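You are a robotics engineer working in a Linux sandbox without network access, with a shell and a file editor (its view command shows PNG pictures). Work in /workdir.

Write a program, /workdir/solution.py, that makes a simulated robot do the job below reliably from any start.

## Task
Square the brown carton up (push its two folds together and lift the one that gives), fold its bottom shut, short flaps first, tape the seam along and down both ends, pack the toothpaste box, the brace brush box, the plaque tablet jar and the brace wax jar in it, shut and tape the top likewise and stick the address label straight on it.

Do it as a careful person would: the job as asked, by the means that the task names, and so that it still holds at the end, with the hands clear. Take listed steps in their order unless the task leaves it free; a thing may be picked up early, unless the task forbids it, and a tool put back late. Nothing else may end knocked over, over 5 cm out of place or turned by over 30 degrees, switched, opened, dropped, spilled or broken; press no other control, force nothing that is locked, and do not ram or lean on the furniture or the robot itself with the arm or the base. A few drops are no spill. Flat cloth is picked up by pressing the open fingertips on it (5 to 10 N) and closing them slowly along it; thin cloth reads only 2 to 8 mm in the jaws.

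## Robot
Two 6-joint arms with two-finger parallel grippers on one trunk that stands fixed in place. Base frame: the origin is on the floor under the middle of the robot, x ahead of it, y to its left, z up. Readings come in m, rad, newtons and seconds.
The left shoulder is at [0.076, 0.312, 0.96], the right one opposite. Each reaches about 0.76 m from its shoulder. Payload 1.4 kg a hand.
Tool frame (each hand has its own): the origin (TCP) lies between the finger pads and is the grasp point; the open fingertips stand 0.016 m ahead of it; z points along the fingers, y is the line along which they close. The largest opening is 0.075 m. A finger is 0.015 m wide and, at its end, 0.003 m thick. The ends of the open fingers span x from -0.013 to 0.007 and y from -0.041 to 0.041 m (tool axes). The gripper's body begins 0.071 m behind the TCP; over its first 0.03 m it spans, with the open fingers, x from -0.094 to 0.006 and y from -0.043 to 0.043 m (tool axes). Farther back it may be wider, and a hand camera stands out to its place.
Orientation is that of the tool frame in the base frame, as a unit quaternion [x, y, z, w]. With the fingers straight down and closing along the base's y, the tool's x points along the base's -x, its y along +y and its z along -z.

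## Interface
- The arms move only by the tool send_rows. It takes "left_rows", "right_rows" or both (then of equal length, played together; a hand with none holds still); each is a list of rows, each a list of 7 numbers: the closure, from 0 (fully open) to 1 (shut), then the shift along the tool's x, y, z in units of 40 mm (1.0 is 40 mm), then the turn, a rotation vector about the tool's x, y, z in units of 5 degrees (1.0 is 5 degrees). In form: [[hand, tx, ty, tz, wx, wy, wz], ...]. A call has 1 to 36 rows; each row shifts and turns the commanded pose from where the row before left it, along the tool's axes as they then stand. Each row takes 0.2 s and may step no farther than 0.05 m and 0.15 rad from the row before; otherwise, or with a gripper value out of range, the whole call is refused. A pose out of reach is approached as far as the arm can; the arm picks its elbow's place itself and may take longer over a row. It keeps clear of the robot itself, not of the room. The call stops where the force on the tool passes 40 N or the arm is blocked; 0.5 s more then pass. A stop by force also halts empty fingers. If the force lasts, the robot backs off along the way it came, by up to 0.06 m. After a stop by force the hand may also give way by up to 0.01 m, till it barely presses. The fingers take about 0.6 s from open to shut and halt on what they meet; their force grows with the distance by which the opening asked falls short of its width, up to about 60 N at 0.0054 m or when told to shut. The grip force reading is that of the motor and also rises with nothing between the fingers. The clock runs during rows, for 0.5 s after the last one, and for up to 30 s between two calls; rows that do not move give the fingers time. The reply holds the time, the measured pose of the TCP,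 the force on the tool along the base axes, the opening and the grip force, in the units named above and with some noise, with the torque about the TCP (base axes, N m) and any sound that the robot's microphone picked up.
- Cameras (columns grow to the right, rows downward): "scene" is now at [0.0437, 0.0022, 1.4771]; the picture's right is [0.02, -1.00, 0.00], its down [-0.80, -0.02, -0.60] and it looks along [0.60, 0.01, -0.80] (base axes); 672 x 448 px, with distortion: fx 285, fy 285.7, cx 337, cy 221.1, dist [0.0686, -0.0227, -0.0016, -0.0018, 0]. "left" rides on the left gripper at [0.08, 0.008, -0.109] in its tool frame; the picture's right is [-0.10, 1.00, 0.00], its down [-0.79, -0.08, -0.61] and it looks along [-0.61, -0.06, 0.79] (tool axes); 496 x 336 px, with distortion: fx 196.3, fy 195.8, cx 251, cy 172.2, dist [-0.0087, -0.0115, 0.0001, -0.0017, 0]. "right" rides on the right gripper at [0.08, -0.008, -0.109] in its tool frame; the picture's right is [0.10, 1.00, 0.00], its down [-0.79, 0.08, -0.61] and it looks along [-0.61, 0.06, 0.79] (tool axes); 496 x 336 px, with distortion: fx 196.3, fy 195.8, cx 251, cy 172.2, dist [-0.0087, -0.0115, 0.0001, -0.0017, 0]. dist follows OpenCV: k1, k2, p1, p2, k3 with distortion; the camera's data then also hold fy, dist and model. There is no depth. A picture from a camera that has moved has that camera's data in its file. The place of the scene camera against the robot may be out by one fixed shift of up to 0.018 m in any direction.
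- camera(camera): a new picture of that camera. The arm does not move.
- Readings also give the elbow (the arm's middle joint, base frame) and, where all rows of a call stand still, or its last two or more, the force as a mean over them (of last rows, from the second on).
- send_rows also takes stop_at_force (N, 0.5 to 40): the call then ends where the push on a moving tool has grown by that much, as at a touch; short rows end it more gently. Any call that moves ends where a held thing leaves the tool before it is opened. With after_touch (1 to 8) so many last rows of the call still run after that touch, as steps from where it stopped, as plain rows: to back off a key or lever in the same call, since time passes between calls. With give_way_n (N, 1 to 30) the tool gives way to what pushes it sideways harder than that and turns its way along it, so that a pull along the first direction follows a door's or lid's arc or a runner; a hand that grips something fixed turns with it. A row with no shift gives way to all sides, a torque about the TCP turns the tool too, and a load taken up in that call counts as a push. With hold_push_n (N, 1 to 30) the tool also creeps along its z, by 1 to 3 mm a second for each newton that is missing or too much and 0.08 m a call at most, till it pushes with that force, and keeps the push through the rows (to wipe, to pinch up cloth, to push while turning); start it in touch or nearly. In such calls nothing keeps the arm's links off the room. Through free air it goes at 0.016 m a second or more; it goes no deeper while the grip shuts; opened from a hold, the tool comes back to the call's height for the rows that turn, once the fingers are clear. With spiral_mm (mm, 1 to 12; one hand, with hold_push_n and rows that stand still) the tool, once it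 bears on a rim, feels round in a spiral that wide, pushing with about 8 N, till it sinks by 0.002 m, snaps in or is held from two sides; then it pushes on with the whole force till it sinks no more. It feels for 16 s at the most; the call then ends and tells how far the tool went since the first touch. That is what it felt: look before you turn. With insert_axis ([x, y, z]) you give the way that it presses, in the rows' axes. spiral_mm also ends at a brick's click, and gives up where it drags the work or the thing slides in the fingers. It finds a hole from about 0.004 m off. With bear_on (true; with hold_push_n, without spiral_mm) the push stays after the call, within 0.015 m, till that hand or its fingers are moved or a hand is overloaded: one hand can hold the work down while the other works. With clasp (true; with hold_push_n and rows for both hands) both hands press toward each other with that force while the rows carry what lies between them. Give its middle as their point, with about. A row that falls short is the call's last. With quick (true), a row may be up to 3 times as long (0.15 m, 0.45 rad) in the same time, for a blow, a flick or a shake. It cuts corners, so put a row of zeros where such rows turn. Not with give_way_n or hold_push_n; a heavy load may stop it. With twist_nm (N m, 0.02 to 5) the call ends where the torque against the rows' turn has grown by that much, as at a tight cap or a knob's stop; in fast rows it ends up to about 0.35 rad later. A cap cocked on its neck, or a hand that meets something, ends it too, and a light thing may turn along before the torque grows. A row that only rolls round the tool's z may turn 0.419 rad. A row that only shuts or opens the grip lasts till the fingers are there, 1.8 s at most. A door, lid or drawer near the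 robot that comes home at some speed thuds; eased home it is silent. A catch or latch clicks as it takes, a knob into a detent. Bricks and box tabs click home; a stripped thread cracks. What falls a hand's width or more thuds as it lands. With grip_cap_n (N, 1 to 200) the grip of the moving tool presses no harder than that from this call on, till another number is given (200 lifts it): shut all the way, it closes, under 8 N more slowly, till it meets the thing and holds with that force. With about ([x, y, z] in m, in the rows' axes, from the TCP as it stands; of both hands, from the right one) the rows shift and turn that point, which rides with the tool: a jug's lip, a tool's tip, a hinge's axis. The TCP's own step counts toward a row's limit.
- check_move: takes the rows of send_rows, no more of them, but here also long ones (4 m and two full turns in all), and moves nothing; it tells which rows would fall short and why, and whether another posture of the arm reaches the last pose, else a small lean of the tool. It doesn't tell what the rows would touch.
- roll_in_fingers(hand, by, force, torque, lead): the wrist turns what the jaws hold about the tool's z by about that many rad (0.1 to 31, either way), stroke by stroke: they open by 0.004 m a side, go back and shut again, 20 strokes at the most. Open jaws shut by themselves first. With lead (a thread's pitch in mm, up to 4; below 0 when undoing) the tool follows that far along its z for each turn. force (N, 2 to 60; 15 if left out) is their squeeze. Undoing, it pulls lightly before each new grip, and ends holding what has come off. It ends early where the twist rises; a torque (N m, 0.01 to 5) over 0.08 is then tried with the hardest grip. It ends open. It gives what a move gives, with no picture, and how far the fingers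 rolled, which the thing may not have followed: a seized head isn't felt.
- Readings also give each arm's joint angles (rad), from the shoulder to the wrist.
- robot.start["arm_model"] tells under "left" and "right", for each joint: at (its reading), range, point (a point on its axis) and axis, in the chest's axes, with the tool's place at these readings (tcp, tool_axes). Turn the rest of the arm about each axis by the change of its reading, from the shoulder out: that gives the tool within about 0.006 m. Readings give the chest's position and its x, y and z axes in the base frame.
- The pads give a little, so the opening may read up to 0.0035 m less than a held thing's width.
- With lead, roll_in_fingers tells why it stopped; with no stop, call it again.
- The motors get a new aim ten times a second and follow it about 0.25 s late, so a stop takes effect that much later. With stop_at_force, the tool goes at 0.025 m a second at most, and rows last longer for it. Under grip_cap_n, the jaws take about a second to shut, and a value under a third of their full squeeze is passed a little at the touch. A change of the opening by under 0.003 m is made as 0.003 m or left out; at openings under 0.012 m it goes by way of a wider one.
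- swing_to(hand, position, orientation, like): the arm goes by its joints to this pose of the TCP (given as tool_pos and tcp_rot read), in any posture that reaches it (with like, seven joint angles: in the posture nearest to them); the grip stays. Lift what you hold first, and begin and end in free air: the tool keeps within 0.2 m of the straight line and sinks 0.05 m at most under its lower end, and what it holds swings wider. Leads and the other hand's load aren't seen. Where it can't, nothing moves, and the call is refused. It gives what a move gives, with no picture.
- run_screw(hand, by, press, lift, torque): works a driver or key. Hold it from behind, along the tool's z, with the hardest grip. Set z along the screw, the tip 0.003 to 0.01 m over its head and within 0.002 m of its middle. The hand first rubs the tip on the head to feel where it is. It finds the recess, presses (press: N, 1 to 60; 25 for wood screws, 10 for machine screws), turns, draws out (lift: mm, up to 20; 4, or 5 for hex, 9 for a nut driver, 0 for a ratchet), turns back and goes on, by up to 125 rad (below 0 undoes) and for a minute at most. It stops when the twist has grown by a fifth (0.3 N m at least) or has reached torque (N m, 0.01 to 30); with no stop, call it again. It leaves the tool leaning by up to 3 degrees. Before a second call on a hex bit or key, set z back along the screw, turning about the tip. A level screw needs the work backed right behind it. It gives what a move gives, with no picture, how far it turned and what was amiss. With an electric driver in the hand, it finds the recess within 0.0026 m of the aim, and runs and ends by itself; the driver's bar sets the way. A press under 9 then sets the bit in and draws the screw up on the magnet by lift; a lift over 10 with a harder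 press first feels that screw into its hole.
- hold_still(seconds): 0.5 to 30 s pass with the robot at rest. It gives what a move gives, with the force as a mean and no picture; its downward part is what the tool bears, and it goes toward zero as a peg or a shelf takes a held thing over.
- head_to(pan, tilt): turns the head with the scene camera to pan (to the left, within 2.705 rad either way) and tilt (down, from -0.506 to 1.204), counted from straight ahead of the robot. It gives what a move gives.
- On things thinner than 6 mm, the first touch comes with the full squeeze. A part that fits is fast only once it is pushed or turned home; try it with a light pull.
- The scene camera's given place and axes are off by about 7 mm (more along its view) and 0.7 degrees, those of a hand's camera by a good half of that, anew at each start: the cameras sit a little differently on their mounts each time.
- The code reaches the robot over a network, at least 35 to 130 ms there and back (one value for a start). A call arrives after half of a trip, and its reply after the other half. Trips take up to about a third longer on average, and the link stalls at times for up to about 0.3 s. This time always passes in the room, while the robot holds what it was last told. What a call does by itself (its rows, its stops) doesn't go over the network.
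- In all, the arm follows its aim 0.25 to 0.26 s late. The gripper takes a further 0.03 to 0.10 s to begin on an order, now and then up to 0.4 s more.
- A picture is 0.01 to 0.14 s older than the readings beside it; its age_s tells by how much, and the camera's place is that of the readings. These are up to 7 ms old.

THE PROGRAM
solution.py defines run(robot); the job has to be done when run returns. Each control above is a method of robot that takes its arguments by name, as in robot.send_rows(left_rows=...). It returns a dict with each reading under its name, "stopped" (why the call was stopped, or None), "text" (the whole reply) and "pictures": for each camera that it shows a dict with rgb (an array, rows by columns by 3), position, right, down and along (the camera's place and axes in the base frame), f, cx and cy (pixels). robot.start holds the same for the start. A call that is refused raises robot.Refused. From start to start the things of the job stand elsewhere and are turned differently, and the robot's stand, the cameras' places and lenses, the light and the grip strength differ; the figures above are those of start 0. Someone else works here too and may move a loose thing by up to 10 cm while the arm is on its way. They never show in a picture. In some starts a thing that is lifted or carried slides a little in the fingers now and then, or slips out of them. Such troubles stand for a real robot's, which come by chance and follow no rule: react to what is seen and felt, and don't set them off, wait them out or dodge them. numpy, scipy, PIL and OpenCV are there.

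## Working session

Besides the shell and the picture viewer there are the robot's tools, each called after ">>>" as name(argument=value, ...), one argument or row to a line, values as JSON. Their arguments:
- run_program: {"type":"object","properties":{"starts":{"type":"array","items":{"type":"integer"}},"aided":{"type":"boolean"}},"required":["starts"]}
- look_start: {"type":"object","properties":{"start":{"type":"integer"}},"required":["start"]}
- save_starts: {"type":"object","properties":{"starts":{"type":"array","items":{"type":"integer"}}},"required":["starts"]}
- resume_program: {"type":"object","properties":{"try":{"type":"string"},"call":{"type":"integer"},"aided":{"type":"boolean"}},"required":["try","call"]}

Start 0 reads:
t: 0.0
left_tool_pos: [0.2445, 0.4832, 1.0067]
left_tcp_rot: [-0.002, 1.0, 0.006, 0.001]
left_contact_force: [0.3, 0.1, -0.1]
left_wrist_torque: [-0.01, 0.02, 0.02]
left_gripper_width: 0.0749
left_grip_force: 0.0
left_joint angles: [-0.67, 0.075, 0.0, 1.642, 1.417, 1.58, -0.667]
left_elbow: [0.091, 0.3252, 1.223]
right_tool_pos: [0.2607, -0.081, 1.0069]
right_tcp_rot: [-0.001, 1.0, 0.0, 0.001]
right_contact_force: [-0.4, 0.4, 0.3]
right_wrist_torque: [0.0, -0.03, -0.04]
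right_gripper_width: 0.0749
right_grip_force: 0.0
right_joint angles: [0.73, 0.22, 0.0, 1.471, 1.449, 1.571, 0.73]
right_elbow: [0.118, -0.248, 1.218]
chest position: [0.0, -0.0003, 0.96]
chest axes: [[1.0, 0.0, 0.0], [0.0, 1.0, 0.0], [0.0, 0.0, 1.0]]
head pan, tilt: [0.024, 0.927]
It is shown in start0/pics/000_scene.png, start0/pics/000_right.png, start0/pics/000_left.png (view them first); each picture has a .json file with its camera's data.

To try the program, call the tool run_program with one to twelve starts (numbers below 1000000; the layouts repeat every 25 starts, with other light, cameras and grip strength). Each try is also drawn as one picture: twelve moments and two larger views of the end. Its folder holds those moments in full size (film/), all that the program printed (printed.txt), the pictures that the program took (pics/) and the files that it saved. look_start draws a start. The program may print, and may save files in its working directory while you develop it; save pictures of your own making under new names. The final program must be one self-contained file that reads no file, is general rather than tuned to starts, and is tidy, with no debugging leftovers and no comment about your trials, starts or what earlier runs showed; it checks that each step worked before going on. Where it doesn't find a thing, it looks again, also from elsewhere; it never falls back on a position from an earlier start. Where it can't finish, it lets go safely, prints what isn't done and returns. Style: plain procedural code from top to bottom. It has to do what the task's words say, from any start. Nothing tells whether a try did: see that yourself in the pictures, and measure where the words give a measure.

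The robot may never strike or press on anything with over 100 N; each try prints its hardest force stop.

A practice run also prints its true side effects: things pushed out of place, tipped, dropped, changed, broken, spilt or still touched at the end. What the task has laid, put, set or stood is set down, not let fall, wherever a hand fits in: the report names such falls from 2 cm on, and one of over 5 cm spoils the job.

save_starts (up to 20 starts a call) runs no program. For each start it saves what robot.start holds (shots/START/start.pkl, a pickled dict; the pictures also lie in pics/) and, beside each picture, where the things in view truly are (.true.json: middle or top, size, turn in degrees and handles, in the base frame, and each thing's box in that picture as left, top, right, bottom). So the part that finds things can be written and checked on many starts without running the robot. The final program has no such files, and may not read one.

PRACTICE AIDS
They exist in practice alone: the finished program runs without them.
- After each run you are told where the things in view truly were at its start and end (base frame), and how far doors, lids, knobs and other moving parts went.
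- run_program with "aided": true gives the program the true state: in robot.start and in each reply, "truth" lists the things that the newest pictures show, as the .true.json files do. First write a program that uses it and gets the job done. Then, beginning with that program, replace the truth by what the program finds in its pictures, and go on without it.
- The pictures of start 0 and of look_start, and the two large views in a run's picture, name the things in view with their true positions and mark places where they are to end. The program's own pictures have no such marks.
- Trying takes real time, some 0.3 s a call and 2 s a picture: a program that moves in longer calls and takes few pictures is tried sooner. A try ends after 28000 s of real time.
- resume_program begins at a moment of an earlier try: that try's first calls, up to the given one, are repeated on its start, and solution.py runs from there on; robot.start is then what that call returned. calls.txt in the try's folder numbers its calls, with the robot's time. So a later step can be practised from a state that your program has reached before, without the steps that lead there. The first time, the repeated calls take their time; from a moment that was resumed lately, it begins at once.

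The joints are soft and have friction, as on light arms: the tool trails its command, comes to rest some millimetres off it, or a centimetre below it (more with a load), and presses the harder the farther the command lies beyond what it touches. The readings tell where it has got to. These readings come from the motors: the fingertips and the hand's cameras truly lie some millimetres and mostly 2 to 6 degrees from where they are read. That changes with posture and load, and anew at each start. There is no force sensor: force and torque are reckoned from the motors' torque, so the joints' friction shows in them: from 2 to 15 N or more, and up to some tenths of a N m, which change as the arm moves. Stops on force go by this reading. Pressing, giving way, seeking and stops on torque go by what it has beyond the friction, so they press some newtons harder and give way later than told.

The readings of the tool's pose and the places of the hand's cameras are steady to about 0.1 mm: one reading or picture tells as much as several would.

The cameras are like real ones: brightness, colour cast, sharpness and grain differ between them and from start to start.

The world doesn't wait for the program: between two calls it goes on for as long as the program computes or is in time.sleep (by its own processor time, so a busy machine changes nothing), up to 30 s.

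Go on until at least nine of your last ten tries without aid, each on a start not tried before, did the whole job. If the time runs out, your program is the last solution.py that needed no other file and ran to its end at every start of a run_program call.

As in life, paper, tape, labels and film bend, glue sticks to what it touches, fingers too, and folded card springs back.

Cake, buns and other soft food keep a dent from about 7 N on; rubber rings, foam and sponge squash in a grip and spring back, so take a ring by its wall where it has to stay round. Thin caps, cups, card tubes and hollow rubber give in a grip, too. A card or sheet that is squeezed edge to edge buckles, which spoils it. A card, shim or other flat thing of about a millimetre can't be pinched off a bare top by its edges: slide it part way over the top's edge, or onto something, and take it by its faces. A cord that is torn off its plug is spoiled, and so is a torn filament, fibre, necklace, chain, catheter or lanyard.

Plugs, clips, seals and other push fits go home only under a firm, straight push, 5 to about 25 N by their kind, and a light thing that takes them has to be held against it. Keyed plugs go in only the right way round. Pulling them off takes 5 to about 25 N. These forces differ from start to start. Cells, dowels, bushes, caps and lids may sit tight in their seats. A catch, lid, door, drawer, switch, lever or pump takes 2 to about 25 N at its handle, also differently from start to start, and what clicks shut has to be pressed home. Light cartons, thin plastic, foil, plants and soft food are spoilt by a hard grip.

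```bash
cd /workdir; ls -laR . | head -50; cat start0/pics/*.json; nproc; free -g; python3 -V
```

```text
.:
total 16
drwxr-xr-x  4 agent agent 4096 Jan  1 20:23 .
drwxr-xr-x 22 root  root  4096 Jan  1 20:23 ..
drwxr-xr-x  2 agent agent 4096 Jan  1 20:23 pics
drwxr-xr-x  3 agent agent 4096 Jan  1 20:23 start0

./pics:
total 8
drwxr-xr-x 2 agent agent 4096 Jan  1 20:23 .
drwxr-xr-x 4 agent agent 4096 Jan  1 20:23 ..

./start0:
total 12
drwxr-xr-x 3 agent agent 4096 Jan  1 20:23 .
drwxr-xr-x 4 agent agent 4096 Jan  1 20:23 ..
drwxr-xr-x 2 agent agent 4096 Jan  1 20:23 pics

./start0/pics:
total 888
drwxr-xr-x 2 agent agent   4096 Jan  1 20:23 .
drwxr-xr-x 3 agent agent   4096 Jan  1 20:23 ..
-rw-r--r-- 1 agent agent    278 Jan  1  1970 000_left.json
-rw-r--r-- 1 agent agent 220632 Jan  1  1970 000_left.png
-rw-r--r-- 1 agent agent    278 Jan  1  1970 000_right.json
-rw-r--r-- 1 agent agent 261587 Jan  1  1970 000_right.png
-rw-r--r-- 1 agent agent    277 Jan  1  1970 000_scene.json
-rw-r--r-- 1 agent agent 402296 Jan  1  1970 000_scene.png
{"position": [0.1643, 0.489, 1.1152], "right": [0.0944, 0.9955, 0.0127], "down": [0.7877, -0.0825, 0.6105], "along": [0.6087, -0.0477, -0.7919], "f": 196.3, "cx": 251.0, "cy": 172.2, "fy": 195.8, "dist": [-0.0087, -0.0115, 0.0001, -0.0017, 0], "model": "radial", "age_s": 0.121}{"position": [0.18, -0.0893, 1.1161], "right": [-0.0986, 0.9951, -0.0002], "down": [0.7874, 0.0782, 0.6115], "along": [0.6085, 0.0601, -0.7913], "f": 196.3, "cx": 251.0, "cy": 172.2, "fy": 195.8, "dist": [-0.0087, -0.0115, 0.0001, -0.0017, 0], "model": "radial", "age_s": 0.119}{"position": [0.0437, 0.0022, 1.4771], "right": [0.024, -0.9997, 0.0], "down": [-0.7991, -0.0192, -0.6009], "along": [0.6007, 0.0144, -0.7993], "f": 285.0, "cx": 337.0, "cy": 221.1, "fy": 285.7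, "dist": [0.0686, -0.0227, -0.0016, -0.0018, 0], "model": "radial", "age_s": 0.115}2
               total        used        free      shared  buff/cache   available
Mem:               3           0           3           0           0           3
Swap:              0           0           0
Python 3.13.15
```

View /workdir/start0/pics/000_scene.png

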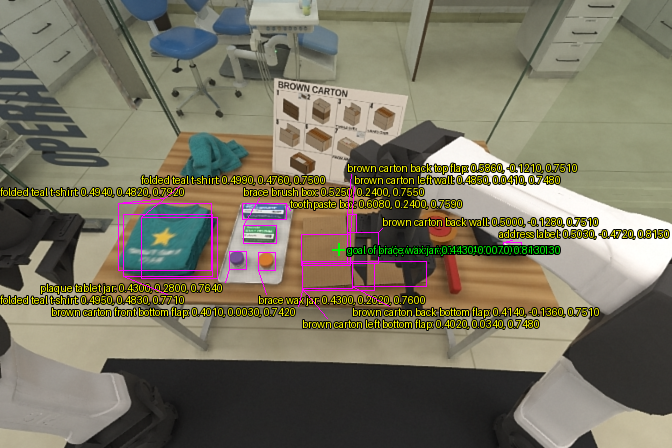

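View /workdir/start0/pics/000_right.png

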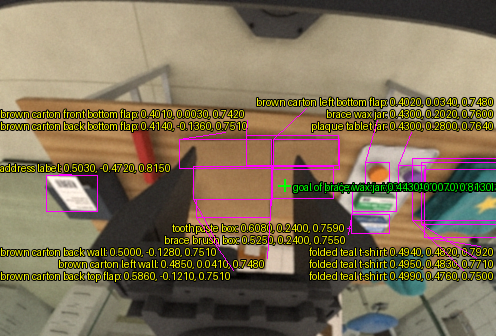

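View /workdir/start0/pics/000_left.png

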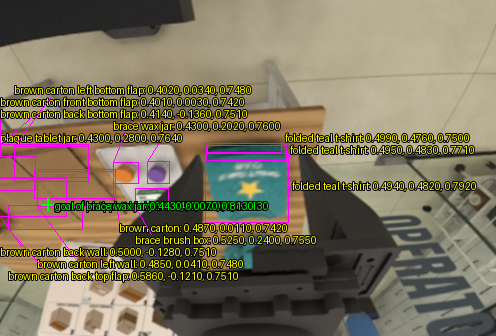

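>>> save_starts(
  starts=[0,1,2,3,4,5,6,7,8,9,10,11,12,13,14,15,16,17,18,19],
)

```text
shots/0: start.pkl, pics/000_scene.true.json, pics/000_right.true.json, pics/000_left.true.json
shots/1: start.pkl, pics/000_scene.true.json, pics/000_right.true.json, pics/000_left.true.json
shots/2: start.pkl, pics/000_scene.true.json, pics/000_right.true.json, pics/000_left.true.json
shots/3: start.pkl, pics/000_scene.true.json, pics/000_right.true.json, pics/000_left.true.json
shots/4: start.pkl, pics/000_scene.true.json, pics/000_right.true.json, pics/000_left.true.json
shots/5: start.pkl, pics/000_scene.true.json, pics/000_right.true.json, pics/000_left.true.json
shots/6: start.pkl, pics/000_scene.true.json, pics/000_right.true.json, pics/000_left.true.json
shots/7: start.pkl, pics/000_scene.true.json, pics/000_right.true.json, pics/000_left.true.json
shots/8: start.pkl, pics/000_scene.true.json, pics/000_right.true.json, pics/000_left.true.json
shots/9: start.pkl, pics/000_scene.true.json, pics/000_right.true.json, pics/000_left.true.json
shots/10: start.pkl, pics/000_scene.true.json, pics/000_right.true.json, pics/000_left.true.json
shots/11: start.pkl, pics/000_scene.true.json, pics/000_right.true.json, pics/000_left.true.json
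shots/12: start.pkl, pics/000_scene.true.json, pics/000_right.true.json, pics/000_left.true.json
shots/13: start.pkl, pics/000_scene.true.json, pics/000_right.true.json, pics/000_left.true.json
shots/14: start.pkl, pics/000_scene.true.json, pics/000_right.true.json, pics/000_left.true.json
shots/15: start.pkl, pics/000_scene.true.json, pics/000_right.true.json, pics/000_left.true.json
shots/16: start.pkl, pics/000_scene.true.json, pics/000_right.true.json, pics/000_left.true.json
shots/17: start.pkl, pics/000_scene.true.json, pics/000_right.true.json, pics/000_left.true.json
shots/18: start.pkl, pics/000_scene.true.json, pics/000_right.true.json, pics/000_left.true.json
shots/19: start.pkl, pics/000_scene.true.json, pics/000_right.true.json, pics/000_left.true.json
```

>>> look_start(
  start=1,
)

```text
t: 0.0
left_tool_pos: [0.2399, 0.4854, 1.0055]
left_tcp_rot: [0.0, 1.0, 0.006, 0.0]
left_contact_force: [0.8, -0.1, 0.3]
left_wrist_torque: [-0.01, -0.01, 0.0]
left_gripper_width: 0.0749
left_grip_force: 0.0
left_joint angles: [-0.686, 0.068, 0.0, 1.655, 1.412, 1.58, -0.688]
left_elbow: [0.089, 0.324, 1.2229]
right_tool_pos: [0.2783, -0.4359, 1.0054]
right_tcp_rot: [0.0, 1.0, -0.007, -0.002]
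right_contact_force: [-0.4, -1.0, 0.4]
right_wrist_torque: [0.03, 0.03, 0.02]
right_gripper_width: 0.0749
right_grip_force: 0.1
right_joint angles: [-0.469, 0.087, 0.0, 1.634, 1.415, 1.585, -0.471]
right_elbow: [0.0979, -0.32, 1.2232]
chest position: [-0.0001, -0.0001, 0.9601]
chest axes: [[1.0, 0.0, 0.0], [0.0, 1.0, 0.0], [0.0, 0.0, 1.0]]
head pan, tilt: [-0.075, 1.201]
pictures: runs/002_start1/pics/000_scene.png, runs/002_start1/pics/000_right.png, runs/002_start1/pics/000_left.png
```

```bash
cd /workdir; cat shots/0/pics/000_scene.true.json; echo; python3 -c "
import pickle
d=pickle.load(open('shots/0/start.pkl','rb'))
for k,v in d.items():
    if k=='pictures':
        for c,p in v.items(): print(c,{kk:(vv if kk!='rgb' else vv.shape) for kk,vv in p.items()})
    else: print(k,v)
"; ls shots/0/pics; pip list 2>/dev/null
```

```text
{"time_s": 0.0, "things": [{"name": "brown carton", "centre": [0.487, 0.011, 0.742], "size": [0.2, 0.101, 0.004], "yaw": -85.0, "tilt": 0, "foot_top_z": [0.74, 0.743]}, {"name": "toothpaste box", "centre": [0.608, 0.24, 0.759], "size": [0.125, 0.036, 0.03], "yaw": -90.0, "tilt": 0, "foot_top_z": [0.744, 0.774], "box": [242, 203, 286, 219]}, {"name": "brown carton inside", "top": [0.443, 0.007, 0.813], "size": [0.188, 0.128], "yaw": -85.0}, {"name": "brace brush box", "centre": [0.525, 0.24, 0.755], "size": [0.09, 0.045, 0.022], "yaw": -90.0, "tilt": 0, "foot_top_z": [0.744, 0.766], "box": [243, 225, 276, 243]}, {"name": "plaque tablet jar", "centre": [0.43, 0.28, 0.764], "size": [0.038, 0.038, 0.04], "yaw": -90.0, "tilt": 0, "foot_top_z": [0.744, 0.784], "box": [229, 251, 246, 269]}, {"name": "brace wax jar", "centre": [0.43, 0.202, 0.76], "size": [0.042, 0.042, 0.032], "yaw": -90.0, "tilt": 0, "foot_top_z": [0.744, 0.776], "box": [258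, 252, 275, 270]}, {"name": "address label", "centre": [0.503, -0.472, 0.815], "size": [0.066, 0.102, 0.0], "yaw": -88.0, "tilt": 0, "foot_top_z": [0.814, 0.816], "box": [503, 242, 521, 253]}, {"name": "brown carton back bottom flap", "centre": [0.414, -0.136, 0.751], "handles": [[0.389, -0.171, 0.751]], "moves": "turns", "axis": [0.09, -1.0, 0.0], "pivot": [0.449, -0.133, 0.751], "now": 0.0, "shut_open": [90.0, 0.0], "box": [352, 261, 426, 286]}, {"name": "brown carton front bottom flap", "centre": [0.401, 0.003, 0.742], "handles": [[0.371, 0.033, 0.742]], "moves": "turns", "axis": [-0.09, 1.0, 0.0], "pivot": [0.437, 0.006, 0.742], "now": 0.0, "shut_open": [90.0, 0.0], "box": [302, 263, 374, 290]}, {"name": "brown carton left bottom flap", "centre": [0.402, 0.034, 0.748], "handles": [[0.377, 0.009, 0.749]], "moves": "turns", "axis": [0.09, -1.0, 0.03], "pivot": [0.438, 0.037, 0.748], "now": 0.0, "shut_open": [90.0, 0.0], "box": [302, 261, 352, 288]}, {"name": "folded teal t-shirt", "centre": [0.494, 0.482, 0.792], "size": [0.189, 0.229, 0.021], "yaw": -90.0, "tilt": 0, "foot_top_z": [0.782, 0.802], "box": [118, 203, 211, 270]}, {"name": "folded teal t-shirt", "centre": [0.495, 0.483, 0.771], "size": [0.189, 0.229, 0.021], "yaw": -89.0, "tilt": 0, "foot_top_z": [0.758, 0.783], "box": [123, 214, 212, 276]}, {"name": "brown carton back wall", "centre": [0.5, -0.128, 0.751], "moves": "turns", "axis": [-1.0, -0.09, 0.0], "pivot": [0.509, -0.228, 0.749], "now": 178.0, "shut_open": [90.0, 0.0], "box": [347, 232, 378, 263]}, {"name": "folded teal t-shirt", "centre": [0.499, 0.476, 0.75], "size": [0.189, 0.229, 0.021], "yaw": -91.0, "tilt": 0, "foot_top_z": [0.738, 0.762], "box": [141, 217, 217, 278]}, {"name": "brown carton left wall", "centre": [0.485, 0.041, 0.748], "moves":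 "turns", "axis": [-1.0, -0.09, 0.0], "pivot": [0.491, -0.029, 0.749], "now": 2.0, "shut_open": [90.0, 0.0], "box": [301, 234, 350, 265]}, {"name": "brown carton back top flap", "centre": [0.586, -0.121, 0.751], "handles": [[0.613, -0.118, 0.751]], "moves": "turns", "axis": [-0.09, 1.0, 0.0], "pivot": [0.55, -0.124, 0.751], "now": 0.0, "shut_open": [90.0, 0.0], "box": [347, 214, 356, 232]}]}
stopped None
text t: 0.0
left_tool_pos: [0.2445, 0.4832, 1.0067]
left_tcp_rot: [-0.002, 1.0, 0.006, 0.001]
left_contact_force: [0.3, 0.1, -0.1]
left_wrist_torque: [-0.01, 0.02, 0.02]
left_gripper_width: 0.0749
left_grip_force: 0.0
left_joint angles: [-0.67, 0.075, 0.0, 1.642, 1.417, 1.58, -0.667]
left_elbow: [0.091, 0.3252, 1.223]
right_tool_pos: [0.2607, -0.081, 1.0069]
right_tcp_rot: [-0.001, 1.0, 0.0, 0.001]
right_contact_force: [-0.4, 0.4, 0.3]
right_wrist_torque: [0.0, -0.03, -0.04]
right_gripper_width: 0.0749
right_grip_force: 0.0
right_joint angles: [0.73, 0.22, 0.0, 1.471, 1.449, 1.571, 0.73]
right_elbow: [0.118, -0.248, 1.218]
chest position: [0.0, -0.0003, 0.96]
chest axes: [[1.0, 0.0, 0.0], [0.0, 1.0, 0.0], [0.0, 0.0, 1.0]]
head pan, tilt: [0.024, 0.927]
t 0.0
left_tool_pos [0.2445, 0.4832, 1.0067]
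left_tcp_rot [-0.002, 1.0, 0.006, 0.001]
left_contact_force [0.3, 0.1, -0.1]
left_wrist_torque [-0.01, 0.02, 0.02]
left_gripper_width 0.0749
left_grip_force 0.0
left_joint angles [-0.67, 0.075, 0.0, 1.642, 1.417, 1.58, -0.667]
left_elbow [0.091, 0.3252, 1.223]
right_tool_pos [0.2607, -0.081, 1.0069]
right_tcp_rot [-0.001, 1.0, 0.0, 0.001]
right_contact_force [-0.4, 0.4, 0.3]
right_wrist_torque [0.0, -0.03, -0.04]
right_gripper_width 0.0749
right_grip_force 0.0
right_joint angles [0.73, 0.22, 0.0, 1.471, 1.449, 1.571, 0.73]
right_elbow [0.118, -0.248, 1.218]
chest position [0.0, -0.0003, 0.96]
chest axes [[1.0, 0.0, 0.0], [0.0, 1.0, 0.0], [0.0, 0.0, 1.0]]
head pan, tilt [0.024, 0.927]
scene {'position': array([0.0437, 0.0022, 1.4771]), 'right': array([ 0.024 , -0.9997,  0.    ]), 'down': array([-0.7991, -0.0192, -0.6009]), 'along': array([ 0.6007,  0.0144, -0.7993]), 'f': 285.0, 'cx': 337.0, 'cy': 221.1, 'fy': 285.7, 'dist': array([ 0.0686, -0.0227, -0.0016, -0.0018,  0.    ]), 'model': 'radial', 'age_s': 0.115, 'rgb': (448, 672, 3)}
right {'position': array([ 0.18  , -0.0893,  1.1161]), 'right': array([-9.860e-02,  9.951e-01, -2.000e-04]), 'down': array([0.7874, 0.0782, 0.6115]), 'along': array([ 0.6085,  0.0601, -0.7913]), 'f': 196.3, 'cx': 251.0, 'cy': 172.2, 'fy': 195.8, 'dist': array([-0.0087, -0.0115,  0.0001, -0.0017,  0.    ]), 'model': 'radial', 'age_s': 0.119, 'rgb': (336, 496, 3)}
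left {'position': array([0.1643, 0.489 , 1.1152]), 'right': array([0.0944, 0.9955, 0.0127]), 'down': array([ 0.7877, -0.0825,  0.6105]), 'along': array([ 0.6087, -0.0477, -0.7919]), 'f': 196.3, 'cx': 251.0, 'cy': 172.2, 'fy': 195.8, 'dist': array([-0.0087, -0.0115,  0.0001, -0.0017,  0.    ]), 'model': 'radial', 'age_s': 0.121, 'rgb': (336, 496, 3)}
arm_model {'left': {'at': [-0.67073, 0.07435, 0.0, 1.64148, 1.41668, 1.58005, -0.66741], 'range': [[-2.58309, 3.01942], [-1.53589, 2.05949], [0.0, 0.0], [0.03491, 3.05433], [-1.53589, 1.53589], [0.03491, 3.10669], [-2.05949, 2.05949]], 'point': [[0.06, 0.3, -0.0409], [0.0757, 0.3124, 0.0], [0.0757, 0.3124, 0.0], [0.091, 0.3246, 0.2633], [0.2878, 0.4807, 0.2872], [0.3192, 0.5057, 0.2136], [0.2883, 0.4816, 0.1779]], 'axis': [[0.0, 0.0, -1.0], [-0.6215, 0.7834, 0.0], [0.0, 0.0, 0.0], [-0.6215, 0.7834, 0.0], [-0.6215, 0.7834, 0.0], [0.7834, 0.6215, 0.009], [-0.0013, -0.0128, 0.9999]], 'slides': [False, False, False, False, False, False, False], 'tcp': [0.2445, 0.4831, 0.0469], 'tool_axes': [[-1.0, -0.0033, -0.0014], [-0.0033, 0.9999, 0.0128], [0.0013, 0.0128, -0.9999]]}, 'right': {'at': [0.73042, 0.22009, 0.0, 1.47219, 1.44827, 1.57167, 0.7292], 'range': [[-2.58309, 3.01942], [-1.53589, 2.05949], [0.0, 0.0], [0.03491, 3.05433], [-1.53589, 1.53589], [0.03491, 3.10669], [-2.05949, 2.05949]], 'point': [[0.06, -0.3, -0.0409], [0.0749, -0.2866, 0.0], [0.0749, -0.2866, 0.0], [0.1178, -0.2482, 0.2576], [0.3044, -0.0811, 0.2875], [0.3339, -0.0547, 0.2135], [0.3045, -0.081, 0.1782]], 'axis': [[0.0, 0.0, 1.0], [-0.6672, 0.7449, 0.0], [0.0, 0.0, 0.0], [-0.6672, 0.7449, 0.0], [-0.6672, 0.7449, 0.0], [-0.7449, -0.6672, -0.0011], [0.0013, 0.0001, -1.0]], 'slides': [False, False, False, False, False, False, False], 'tcp': [0.2607, -0.0811, 0.0471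], 'tool_axes': [[-1.0, -0.0012, -0.0013], [-0.0012, 1.0, 0.0001], [0.0013, 0.0001, -1.0]]}}
000_left.json
000_left.png
000_left.true.json
000_right.json
000_right.png
000_right.true.json
000_scene.json
000_scene.png
000_scene.true.json
```

View /workdir/runs/002_start1/pics/000_scene.png

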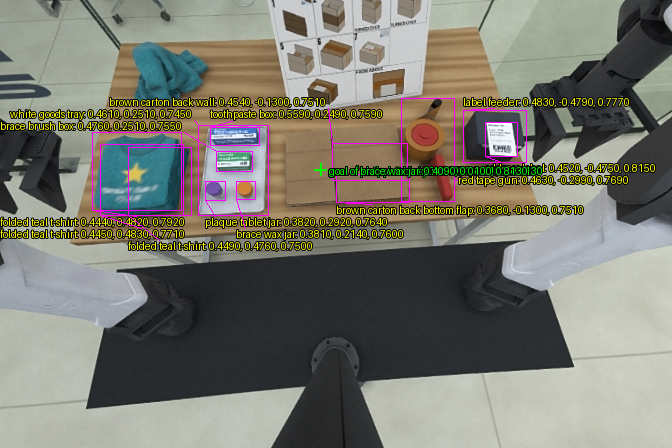

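```bash
cd /workdir; mkdir -p tools tmp; cat > tools/montage.py <<'E'
import sys, numpy as np
from PIL import Image, ImageDraw
def montage(files, out, cols=3, scale=1.0, labels=None):
    ims=[Image.open(f).convert('RGB') if isinstance(f,str) else Image.fromarray(f) for f in files]
    ims=[i.resize((int(i.width*scale),int(i.height*scale)),Image.LANCZOS) for i in ims]
    w=max(i.width for i in ims);h=max(i.height for i in ims)
    rows=(len(ims)+cols-1)//cols
    M=Image.new('RGB',(w*cols,h*rows))
    for k,i in enumerate(ims):
        M.paste(i,((k%cols)*w,(k//cols)*h))
        lab = labels[k] if labels else (files[k][-28:] if isinstance(files[k],str) else str(k))
        ImageDraw.Draw(M).text(((k%cols)*w+3,(k//cols)*h+3),lab,fill=(255,255,0))
    M.save(out)
if __name__=='__main__':
    montage(sys.argv[4:],sys.argv[1],int(sys.argv[2]),float(sys.argv[3]))
E
python3 - <<'E'
import json,pickle,sys
sys.path.insert(0,'tools')
from montage import montage
ims=[]
for s in range(20):
    d=pickle.load(open(f'shots/{s}/start.pkl','rb'))
    ims.append(d['pictures']['scene']['rgb'])
    T={}
    for c in ['scene','left','right']:
        for t in json.load(open(f'shots/{s}/pics/000_{c}.true.json'))['things']:
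            T[t['name']]=t
    print(s, d['head pan, tilt'], d['left_tool_pos'], d['right_tool_pos'])
    for n,t in T.items():
        if 'size' in t and 'shirt' not in n: print('    ',n,t.get('centre',t.get('top')),t['size'],t['yaw'],t.get('handles',''))
    if s==5: break
ims=[pickle.load(open(f'shots/{s}/start.pkl','rb'))['pictures']['scene']['rgb'] for s in range(20)]
montage(ims[:12],'tmp/m.png',3,0.9)
E
```

```text
0 [0.024, 0.927] [0.2445, 0.4832, 1.0067] [0.2607, -0.081, 1.0069]
     brown carton [0.487, 0.011, 0.742] [0.2, 0.101, 0.004] -85.0 
     toothpaste box [0.608, 0.24, 0.759] [0.125, 0.036, 0.03] -90.0 
     brown carton inside [0.443, 0.007, 0.813] [0.188, 0.128] -85.0 
     brace brush box [0.525, 0.24, 0.755] [0.09, 0.045, 0.022] -90.0 
     plaque tablet jar [0.43, 0.28, 0.764] [0.038, 0.038, 0.04] -90.0 
     brace wax jar [0.43, 0.202, 0.76] [0.042, 0.042, 0.032] -90.0 
     address label [0.503, -0.472, 0.815] [0.066, 0.102, 0.0] -88.0 
1 [-0.075, 1.201] [0.2399, 0.4854, 1.0055] [0.2783, -0.4359, 1.0054]
     brown carton [0.454, 0.01, 0.742] [0.2, 0.101, 0.004] -90.0 
     toothpaste box [0.559, 0.249, 0.759] [0.125, 0.036, 0.03] -91.0 
     brown carton inside [0.409, 0.01, 0.813] [0.188, 0.128] -90.0 
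     brace brush box [0.476, 0.251, 0.755] [0.09, 0.045, 0.022] -91.0 
     plaque tablet jar [0.382, 0.292, 0.764] [0.038, 0.038, 0.04] -91.0 
     brace wax jar [0.381, 0.214, 0.76] [0.042, 0.042, 0.032] -91.0 
     address label [0.452, -0.475, 0.815] [0.066, 0.102, 0.0] -99.0 
     label feeder [0.483, -0.479, 0.777] [0.12, 0.118, 0.075] -99.0 
     red tape gun [0.463, -0.299, 0.769] [0.307, 0.125, 0.058] 2.0 [[0.37, -0.32, 0.769]]
     white goods tray [0.461, 0.251, 0.745] [0.17, 0.28, 0.011] -91.0 
2 [-0.115, 0.991] [0.2481, 0.4779, 1.0104] [0.3168, -0.104, 0.9552]
     brown carton [0.43, -0.012, 0.742] [0.2, 0.101, 0.004] -77.0 
     toothpaste box [0.558, 0.24, 0.759] [0.125, 0.036, 0.03] -90.0 
     brown carton inside [0.387, -0.022, 0.813] [0.188, 0.128] -77.0 
     brace brush box [0.475, 0.24, 0.755] [0.09, 0.045, 0.022] -90.0 
     plaque tablet jar [0.38, 0.28, 0.764] [0.038, 0.038, 0.04] -90.0 
     brace wax jar [0.38, 0.202, 0.76] [0.042, 0.042, 0.032] -90.0 
     address label [0.426, -0.485, 0.815] [0.066, 0.102, 0.0] -94.0 
3 [-0.18, 1.103] [0.242, 0.484, 0.9798] [0.265, -0.0662, 1.0102]
     brown carton [0.452, 0.008, 0.742] [0.2, 0.101, 0.004] -101.0 
     toothpaste box [0.608, 0.24, 0.759] [0.125, 0.036, 0.03] -90.0 
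     brown carton inside [0.408, 0.017, 0.813] [0.188, 0.128] -101.0 
     brace brush box [0.525, 0.24, 0.755] [0.09, 0.045, 0.022] -90.0 
     plaque tablet jar [0.43, 0.28, 0.764] [0.038, 0.038, 0.04] -90.0 
     brace wax jar [0.43, 0.202, 0.76] [0.042, 0.042, 0.032] -90.0 
     address label [0.483, -0.469, 0.815] [0.066, 0.102, 0.0] -89.0 
4 [-0.093, 1.101] [0.209, 0.5137, 1.0068] [0.2698, -0.037, 1.0067]
     toothpaste box [0.658, 0.34, 0.759] [0.125, 0.036, 0.03] -90.0 
     brown carton inside [0.484, 0.11, 0.813] [0.188, 0.128] -84.0 
     brace brush box [0.575, 0.34, 0.755] [0.09, 0.045, 0.022] -90.0 
     plaque tablet jar [0.48, 0.38, 0.764] [0.038, 0.038, 0.04] -90.0 
     brace wax jar [0.48, 0.302, 0.76] [0.042, 0.042, 0.032] -90.0 
     address label [0.514, -0.378, 0.815] [0.066, 0.102, 0.0] -86.0 
     red tape gun [0.573, -0.198, 0.769] [0.307, 0.125, 0.058] -5.0 [[0.478, -0.208, 0.769]]
5 [-0.272, 1.121] [0.2433, 0.4827, 1.0059] [0.3085, -0.1265, 1.0069]
     brown carton [0.494, 0.009, 0.742] [0.2, 0.101, 0.004] -80.0 
     toothpaste box [0.613, 0.25, 0.759] [0.125, 0.036, 0.03] -91.0 
     brown carton inside [0.45, 0.001, 0.813] [0.188, 0.128] -80.0 
     brace brush box [0.53, 0.252, 0.755] [0.09, 0.045, 0.022] -91.0 
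     plaque tablet jar [0.436, 0.294, 0.764] [0.038, 0.038, 0.04] -91.0 
     brace wax jar [0.434, 0.216, 0.76] [0.042, 0.042, 0.032] -91.0 
     address label [0.503, -0.472, 0.815] [0.066, 0.102, 0.0] -94.0 
     red tape gun [0.502, -0.303, 0.769] [0.307, 0.125, 0.058] -2.0 [[0.408, -0.318, 0.769]]
```

View /workdir/tmp/m.png

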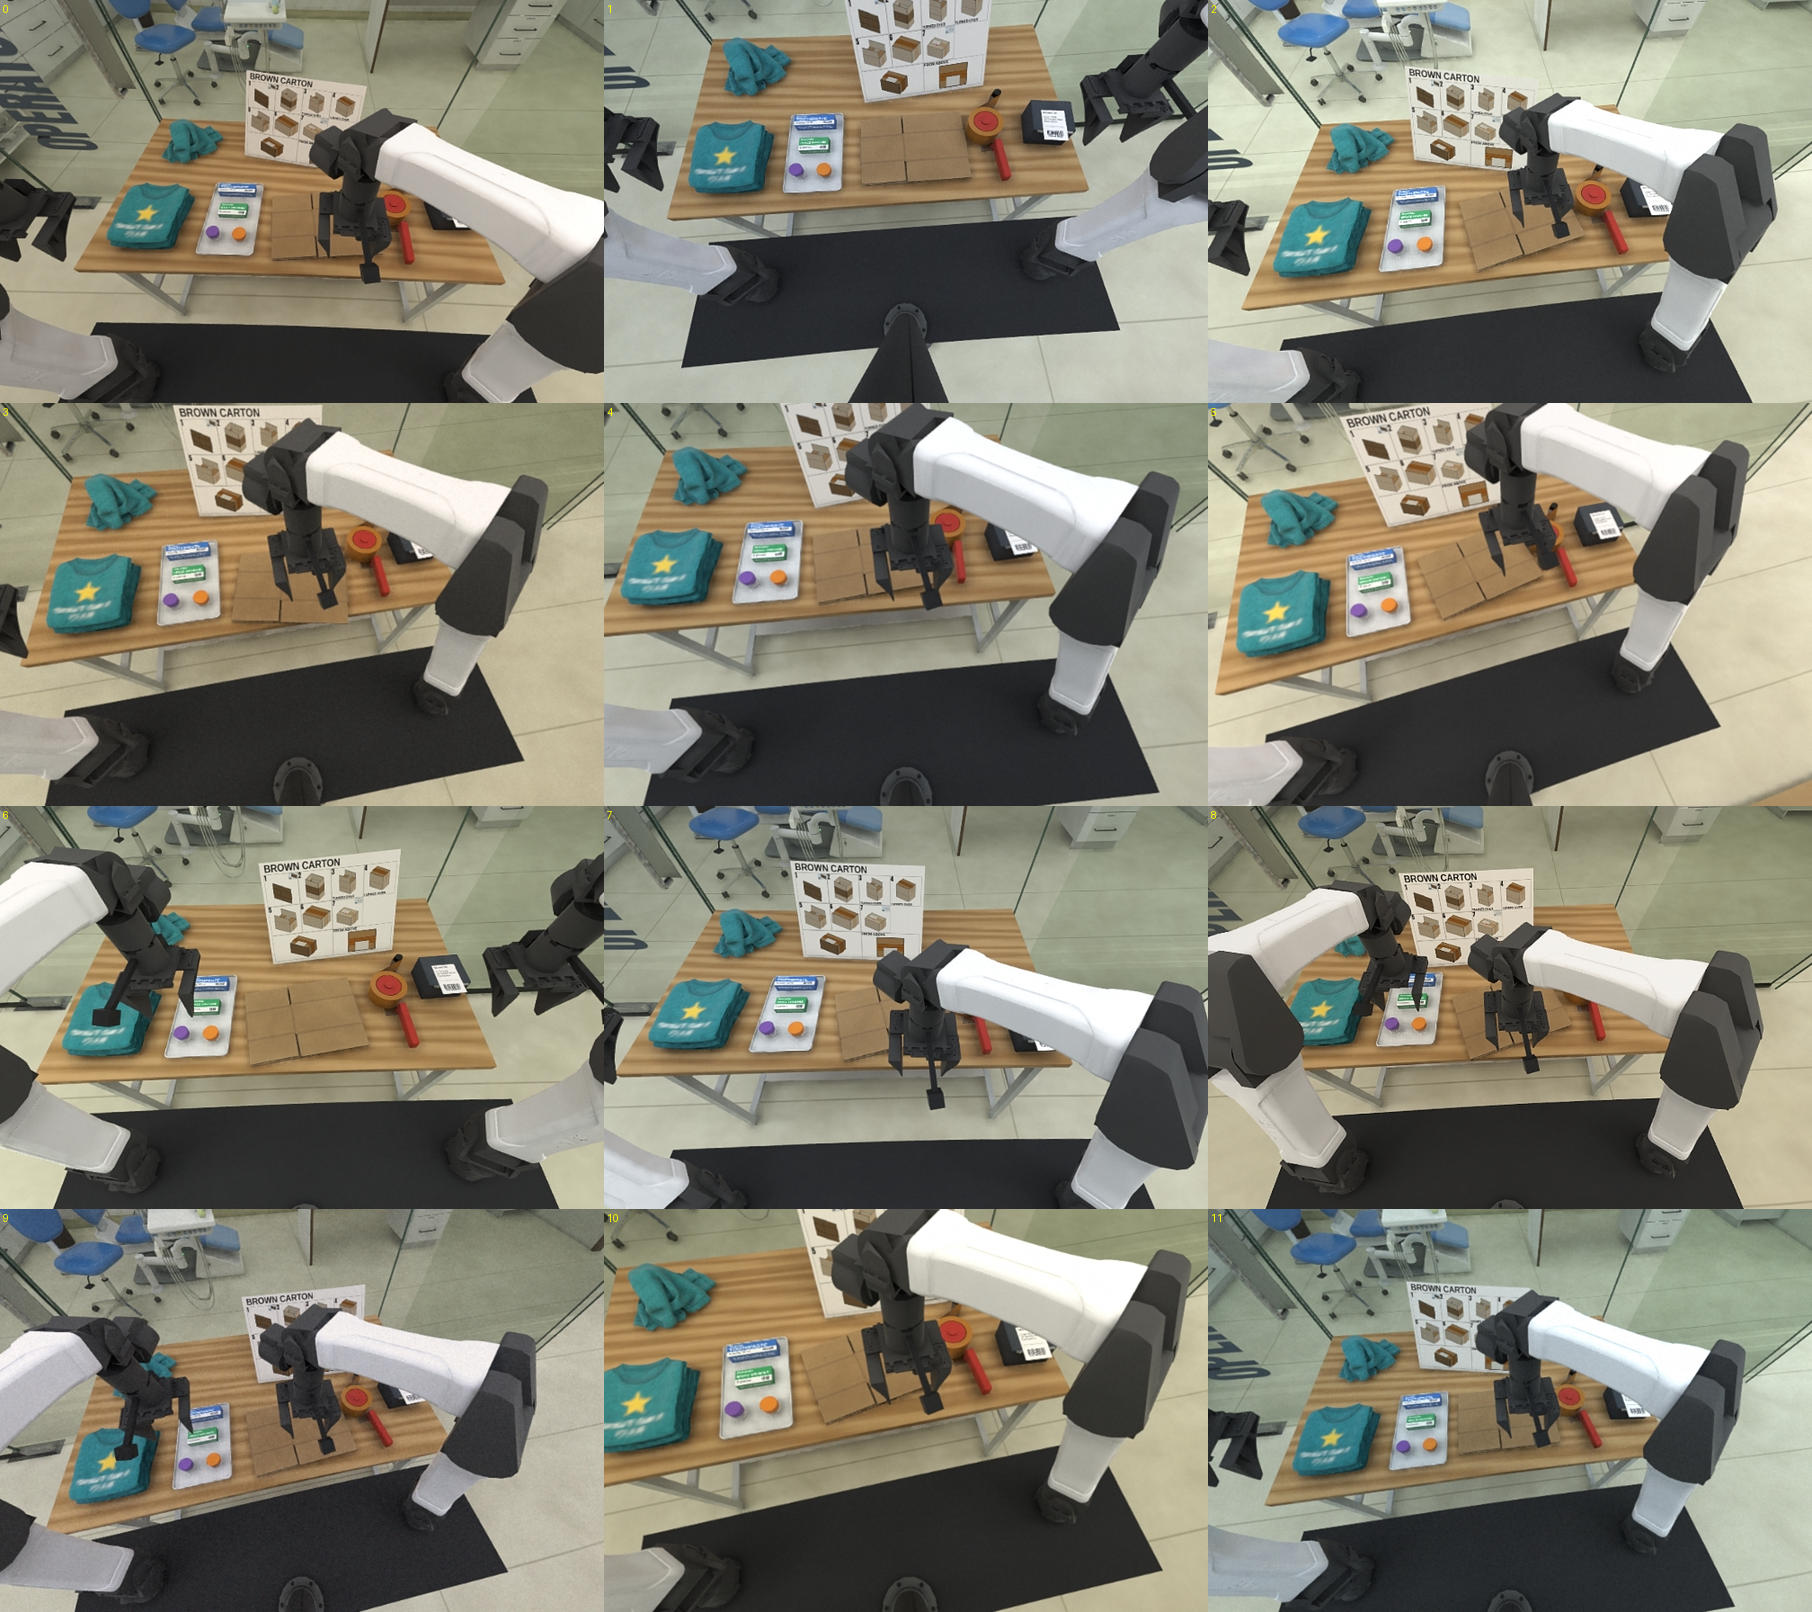

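```bash
cd /workdir; python3 - <<'E'
import json,pickle,sys
sys.path.insert(0,'tools')
from montage import montage
names={}
for s in range(20):
    T={}
    for c in ['scene','left','right']:
        for t in json.load(open(f'shots/{s}/pics/000_{c}.true.json'))['things']:
            T[t['name']]=t
            names.setdefault(t['name'],(s,t))
    f=lambda n:(T[n].get('centre',T[n].get('top'))[:2],T[n]['yaw']) if n in T else None
    print(s,'in',f('brown carton inside'),'gun',f('red tape gun'),'lab',f('address label'),'tp',f('toothpaste box'))
for n,(s,t) in names.items(): print(s,t)
from PIL import Image
a=pickle.load(open('shots/6/start.pkl','rb'))['pictures']['scene']['rgb']
Image.fromarray(a[40:290,260:540]).resize((1400,1250),Image.BICUBIC).save('tmp/m.png')
E
```

```text
0 in ([0.443, 0.007], -85.0) gun None lab ([0.503, -0.472], -88.0) tp ([0.608, 0.24], -90.0)
1 in ([0.409, 0.01], -90.0) gun ([0.463, -0.299], 2.0) lab ([0.452, -0.475], -99.0) tp ([0.559, 0.249], -91.0)
2 in ([0.387, -0.022], -77.0) gun None lab ([0.426, -0.485], -94.0) tp ([0.558, 0.24], -90.0)
3 in ([0.408, 0.017], -101.0) gun None lab ([0.483, -0.469], -89.0) tp ([0.608, 0.24], -90.0)
4 in ([0.484, 0.11], -84.0) gun ([0.573, -0.198], -5.0) lab ([0.514, -0.378], -86.0) tp ([0.658, 0.34], -90.0)
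5 in ([0.45, 0.001], -80.0) gun ([0.502, -0.303], -2.0) lab ([0.503, -0.472], -94.0) tp ([0.613, 0.25], -91.0)
6 in ([0.378, 0.054], -82.0) gun ([0.473, -0.28], 4.0) lab ([0.509, -0.435], -87.0) tp ([0.558, 0.29], -90.0)
7 in ([0.483, 0.083], -76.0) gun ([0.545, -0.209], 3.0) lab ([0.427, -0.38], -88.0) tp ([0.658, 0.34], -90.0)
8 in ([0.415, 0.024], -72.0) gun None lab ([0.531, -0.434], -83.0) tp ([0.608, 0.29], -90.0)
9 in ([0.337, -0.01], -86.0) gun None lab ([0.422, -0.474], -89.0) tp ([0.508, 0.24], -90.0)
10 in ([0.452, 0.047], -79.0) gun ([0.502, -0.26], 6.0) lab ([0.445, -0.432], -95.0) tp ([0.608, 0.29], -90.0)
11 in ([0.42, 0.02], -90.0) gun ([0.454, -0.288], 7.0) lab ([0.421, -0.47], -96.0) tp ([0.558, 0.24], -90.0)
12 in ([0.364, -0.003], -94.0) gun ([0.47, -0.32], -1.0) lab ([0.408, -0.468], -92.0) tp ([0.558, 0.24], -90.0)
13 in ([0.427, -0.009], -81.0) gun None lab ([0.412, -0.482], -91.0) tp ([0.608, 0.24], -90.0)
14 in ([0.46, 0.005], -85.0) gun None lab ([0.507, -0.484], -94.0) tp ([0.658, 0.24], -90.0)
15 in ([0.47, 0.02], -90.0) gun ([0.518, -0.315], 4.0) lab ([0.431, -0.486], -92.0) tp ([0.608, 0.24], -90.0)
16 in ([0.37, 0.02], -90.0) gun None lab ([0.359, -0.48], -90.0) tp ([0.508, 0.24], -90.0)
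17 in ([0.397, -0.048], -80.0) gun None lab ([0.396, -0.533], -81.0) tp ([0.558, 0.19], -90.0)
18 in ([0.463, 0.02], -91.0) gun None lab ([0.548, -0.487], -85.0) tp ([0.665, 0.252], -92.0)
19 in ([0.327, -0.008], -84.0) gun ([0.393, -0.344], -2.0) lab ([0.409, -0.491], -92.0) tp ([0.508, 0.24], -90.0)
0 {'name': 'brown carton', 'centre': [0.487, 0.011, 0.742], 'size': [0.2, 0.101, 0.004], 'yaw': -85.0, 'tilt': 0, 'foot_top_z': [0.74, 0.743]}
0 {'name': 'toothpaste box', 'centre': [0.608, 0.24, 0.759], 'size': [0.125, 0.036, 0.03], 'yaw': -90.0, 'tilt': 0, 'foot_top_z': [0.744, 0.774], 'box': [242, 203, 286, 219]}
0 {'name': 'brown carton inside', 'top': [0.443, 0.007, 0.813], 'size': [0.188, 0.128], 'yaw': -85.0}
0 {'name': 'brace brush box', 'centre': [0.525, 0.24, 0.755], 'size': [0.09, 0.045, 0.022], 'yaw': -90.0, 'tilt': 0, 'foot_top_z': [0.744, 0.766], 'box': [243, 225, 276, 243]}
0 {'name': 'plaque tablet jar', 'centre': [0.43, 0.28, 0.764], 'size': [0.038, 0.038, 0.04], 'yaw': -90.0, 'tilt': 0, 'foot_top_z': [0.744, 0.784], 'box': [229, 251, 246, 269]}
0 {'name': 'brace wax jar', 'centre': [0.43, 0.202, 0.76], 'size': [0.042, 0.042, 0.032], 'yaw': -90.0, 'tilt': 0, 'foot_top_z': [0.744, 0.776], 'box': [258, 252, 275, 270]}
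0 {'name': 'address label', 'centre': [0.503, -0.472, 0.815], 'size': [0.066, 0.102, 0.0], 'yaw': -88.0, 'tilt': 0, 'foot_top_z': [0.814, 0.816], 'box': [503, 242, 521, 253]}
0 {'name': 'brown carton back bottom flap', 'centre': [0.414, -0.136, 0.751], 'handles': [[0.389, -0.171, 0.751]], 'moves': 'turns', 'axis': [0.09, -1.0, 0.0], 'pivot': [0.449, -0.133, 0.751], 'now': 0.0, 'shut_open': [90.0, 0.0], 'box': [352, 261, 426, 286]}
0 {'name': 'brown carton front bottom flap', 'centre': [0.401, 0.003, 0.742], 'handles': [[0.371, 0.033, 0.742]], 'moves': 'turns', 'axis': [-0.09, 1.0, 0.0], 'pivot': [0.437, 0.006, 0.742], 'now': 0.0, 'shut_open': [90.0, 0.0], 'box': [302, 263, 374, 290]}
0 {'name': 'brown carton left bottom flap', 'centre': [0.402, 0.034, 0.748], 'handles': [[0.377, 0.009, 0.749]], 'moves': 'turns', 'axis': [0.09, -1.0, 0.03], 'pivot': [0.438, 0.037, 0.748], 'now': 0.0, 'shut_open': [90.0, 0.0], 'box': [302, 261, 352, 288]}
0 {'name': 'folded teal t-shirt', 'centre': [0.494, 0.482, 0.792], 'size': [0.189, 0.229, 0.021], 'yaw': -90.0, 'tilt': 0, 'foot_top_z': [0.782, 0.802], 'box': [118, 203, 211, 270]}
0 {'name': 'brown carton back wall', 'centre': [0.5, -0.128, 0.751], 'moves': 'turns', 'axis': [-1.0, -0.09, 0.0], 'pivot': [0.509, -0.228, 0.749], 'now': 178.0, 'shut_open': [90.0, 0.0], 'box': [347, 232, 378, 263]}
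0 {'name': 'brown carton left wall', 'centre': [0.485, 0.041, 0.748], 'moves': 'turns', 'axis': [-1.0, -0.09, 0.0], 'pivot': [0.491, -0.029, 0.749], 'now': 2.0, 'shut_open': [90.0, 0.0], 'box': [301, 234, 350, 265]}
0 {'name': 'brown carton back top flap', 'centre': [0.586, -0.121, 0.751], 'handles': [[0.613, -0.118, 0.751]], 'moves': 'turns', 'axis': [-0.09, 1.0, 0.0], 'pivot': [0.55, -0.124, 0.751], 'now': 0.0, 'shut_open': [90.0, 0.0], 'box': [347, 214, 356, 232]}
1 {'name': 'label feeder', 'centre': [0.483, -0.479, 0.777], 'size': [0.12, 0.118, 0.075], 'yaw': -99.0, 'tilt': 0, 'foot_top_z': [0.74, 0.815], 'box': [463, 110, 526, 162]}
1 {'name': 'red tape gun', 'centre': [0.463, -0.299, 0.769], 'size': [0.307, 0.125, 0.058], 'yaw': 2.0, 'tilt': 0, 'foot_top_z': [0.74, 0.798], 'handles': [[0.37, -0.32, 0.769]], 'box': [401, 98, 454, 201]}
1 {'name': 'white goods tray', 'centre': [0.461, 0.251, 0.745], 'size': [0.17, 0.28, 0.011], 'yaw': -91.0, 'tilt': 0, 'foot_top_z': [0.74, 0.751], 'box': [198, 125, 268, 215]}
2 {'name': 'brown carton front top flap', 'centre': [0.514, 0.007, 0.742], 'handles': [[0.541, 0.013, 0.742]], 'moves': 'turns', 'axis': [0.22, -0.98, 0.0], 'pivot': [0.48, -0.001, 0.742], 'now': 0.0, 'shut_open': [90.0, 0.0], 'box': [280, 213, 331, 231]}
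6 {'name': 'brown carton left top flap', 'centre': [0.499, 0.103, 0.748], 'handles': [[0.526, 0.107, 0.748]], 'moves': 'turns', 'axis': [-0.15, 0.99, -0.03], 'pivot': [0.464, 0.098, 0.748], 'now': 0.0, 'shut_open': [90.0, 0.0], 'box': [272, 201, 323, 230]}
12 {'name': 'brown carton right wall', 'centre': [0.396, -0.176, 0.744], 'moves': 'turns', 'axis': [-1.0, 0.07, 0.0], 'pivot': [0.401, -0.106, 0.743], 'now': 2.0, 'shut_open': [90.0, 0.0]}
12 {'name': 'brown carton right bottom flap', 'centre': [0.314, -0.17, 0.744], 'handles': [[0.289, -0.146, 0.743]], 'moves': 'turns', 'axis': [0.07, 1.0, -0.03], 'pivot': [0.35, -0.173, 0.744], 'now': -0.0, 'shut_open': [90.0, 0.0]}
12 {'name': 'brown carton right top flap', 'centre': [0.479, -0.182, 0.744], 'handles': [[0.506, -0.184, 0.744]], 'moves': 'turns', 'axis': [-0.07, -1.0, 0.03], 'pivot': [0.443, -0.179, 0.744], 'now': -0.0, 'shut_open': [90.0, 0.0]}
```

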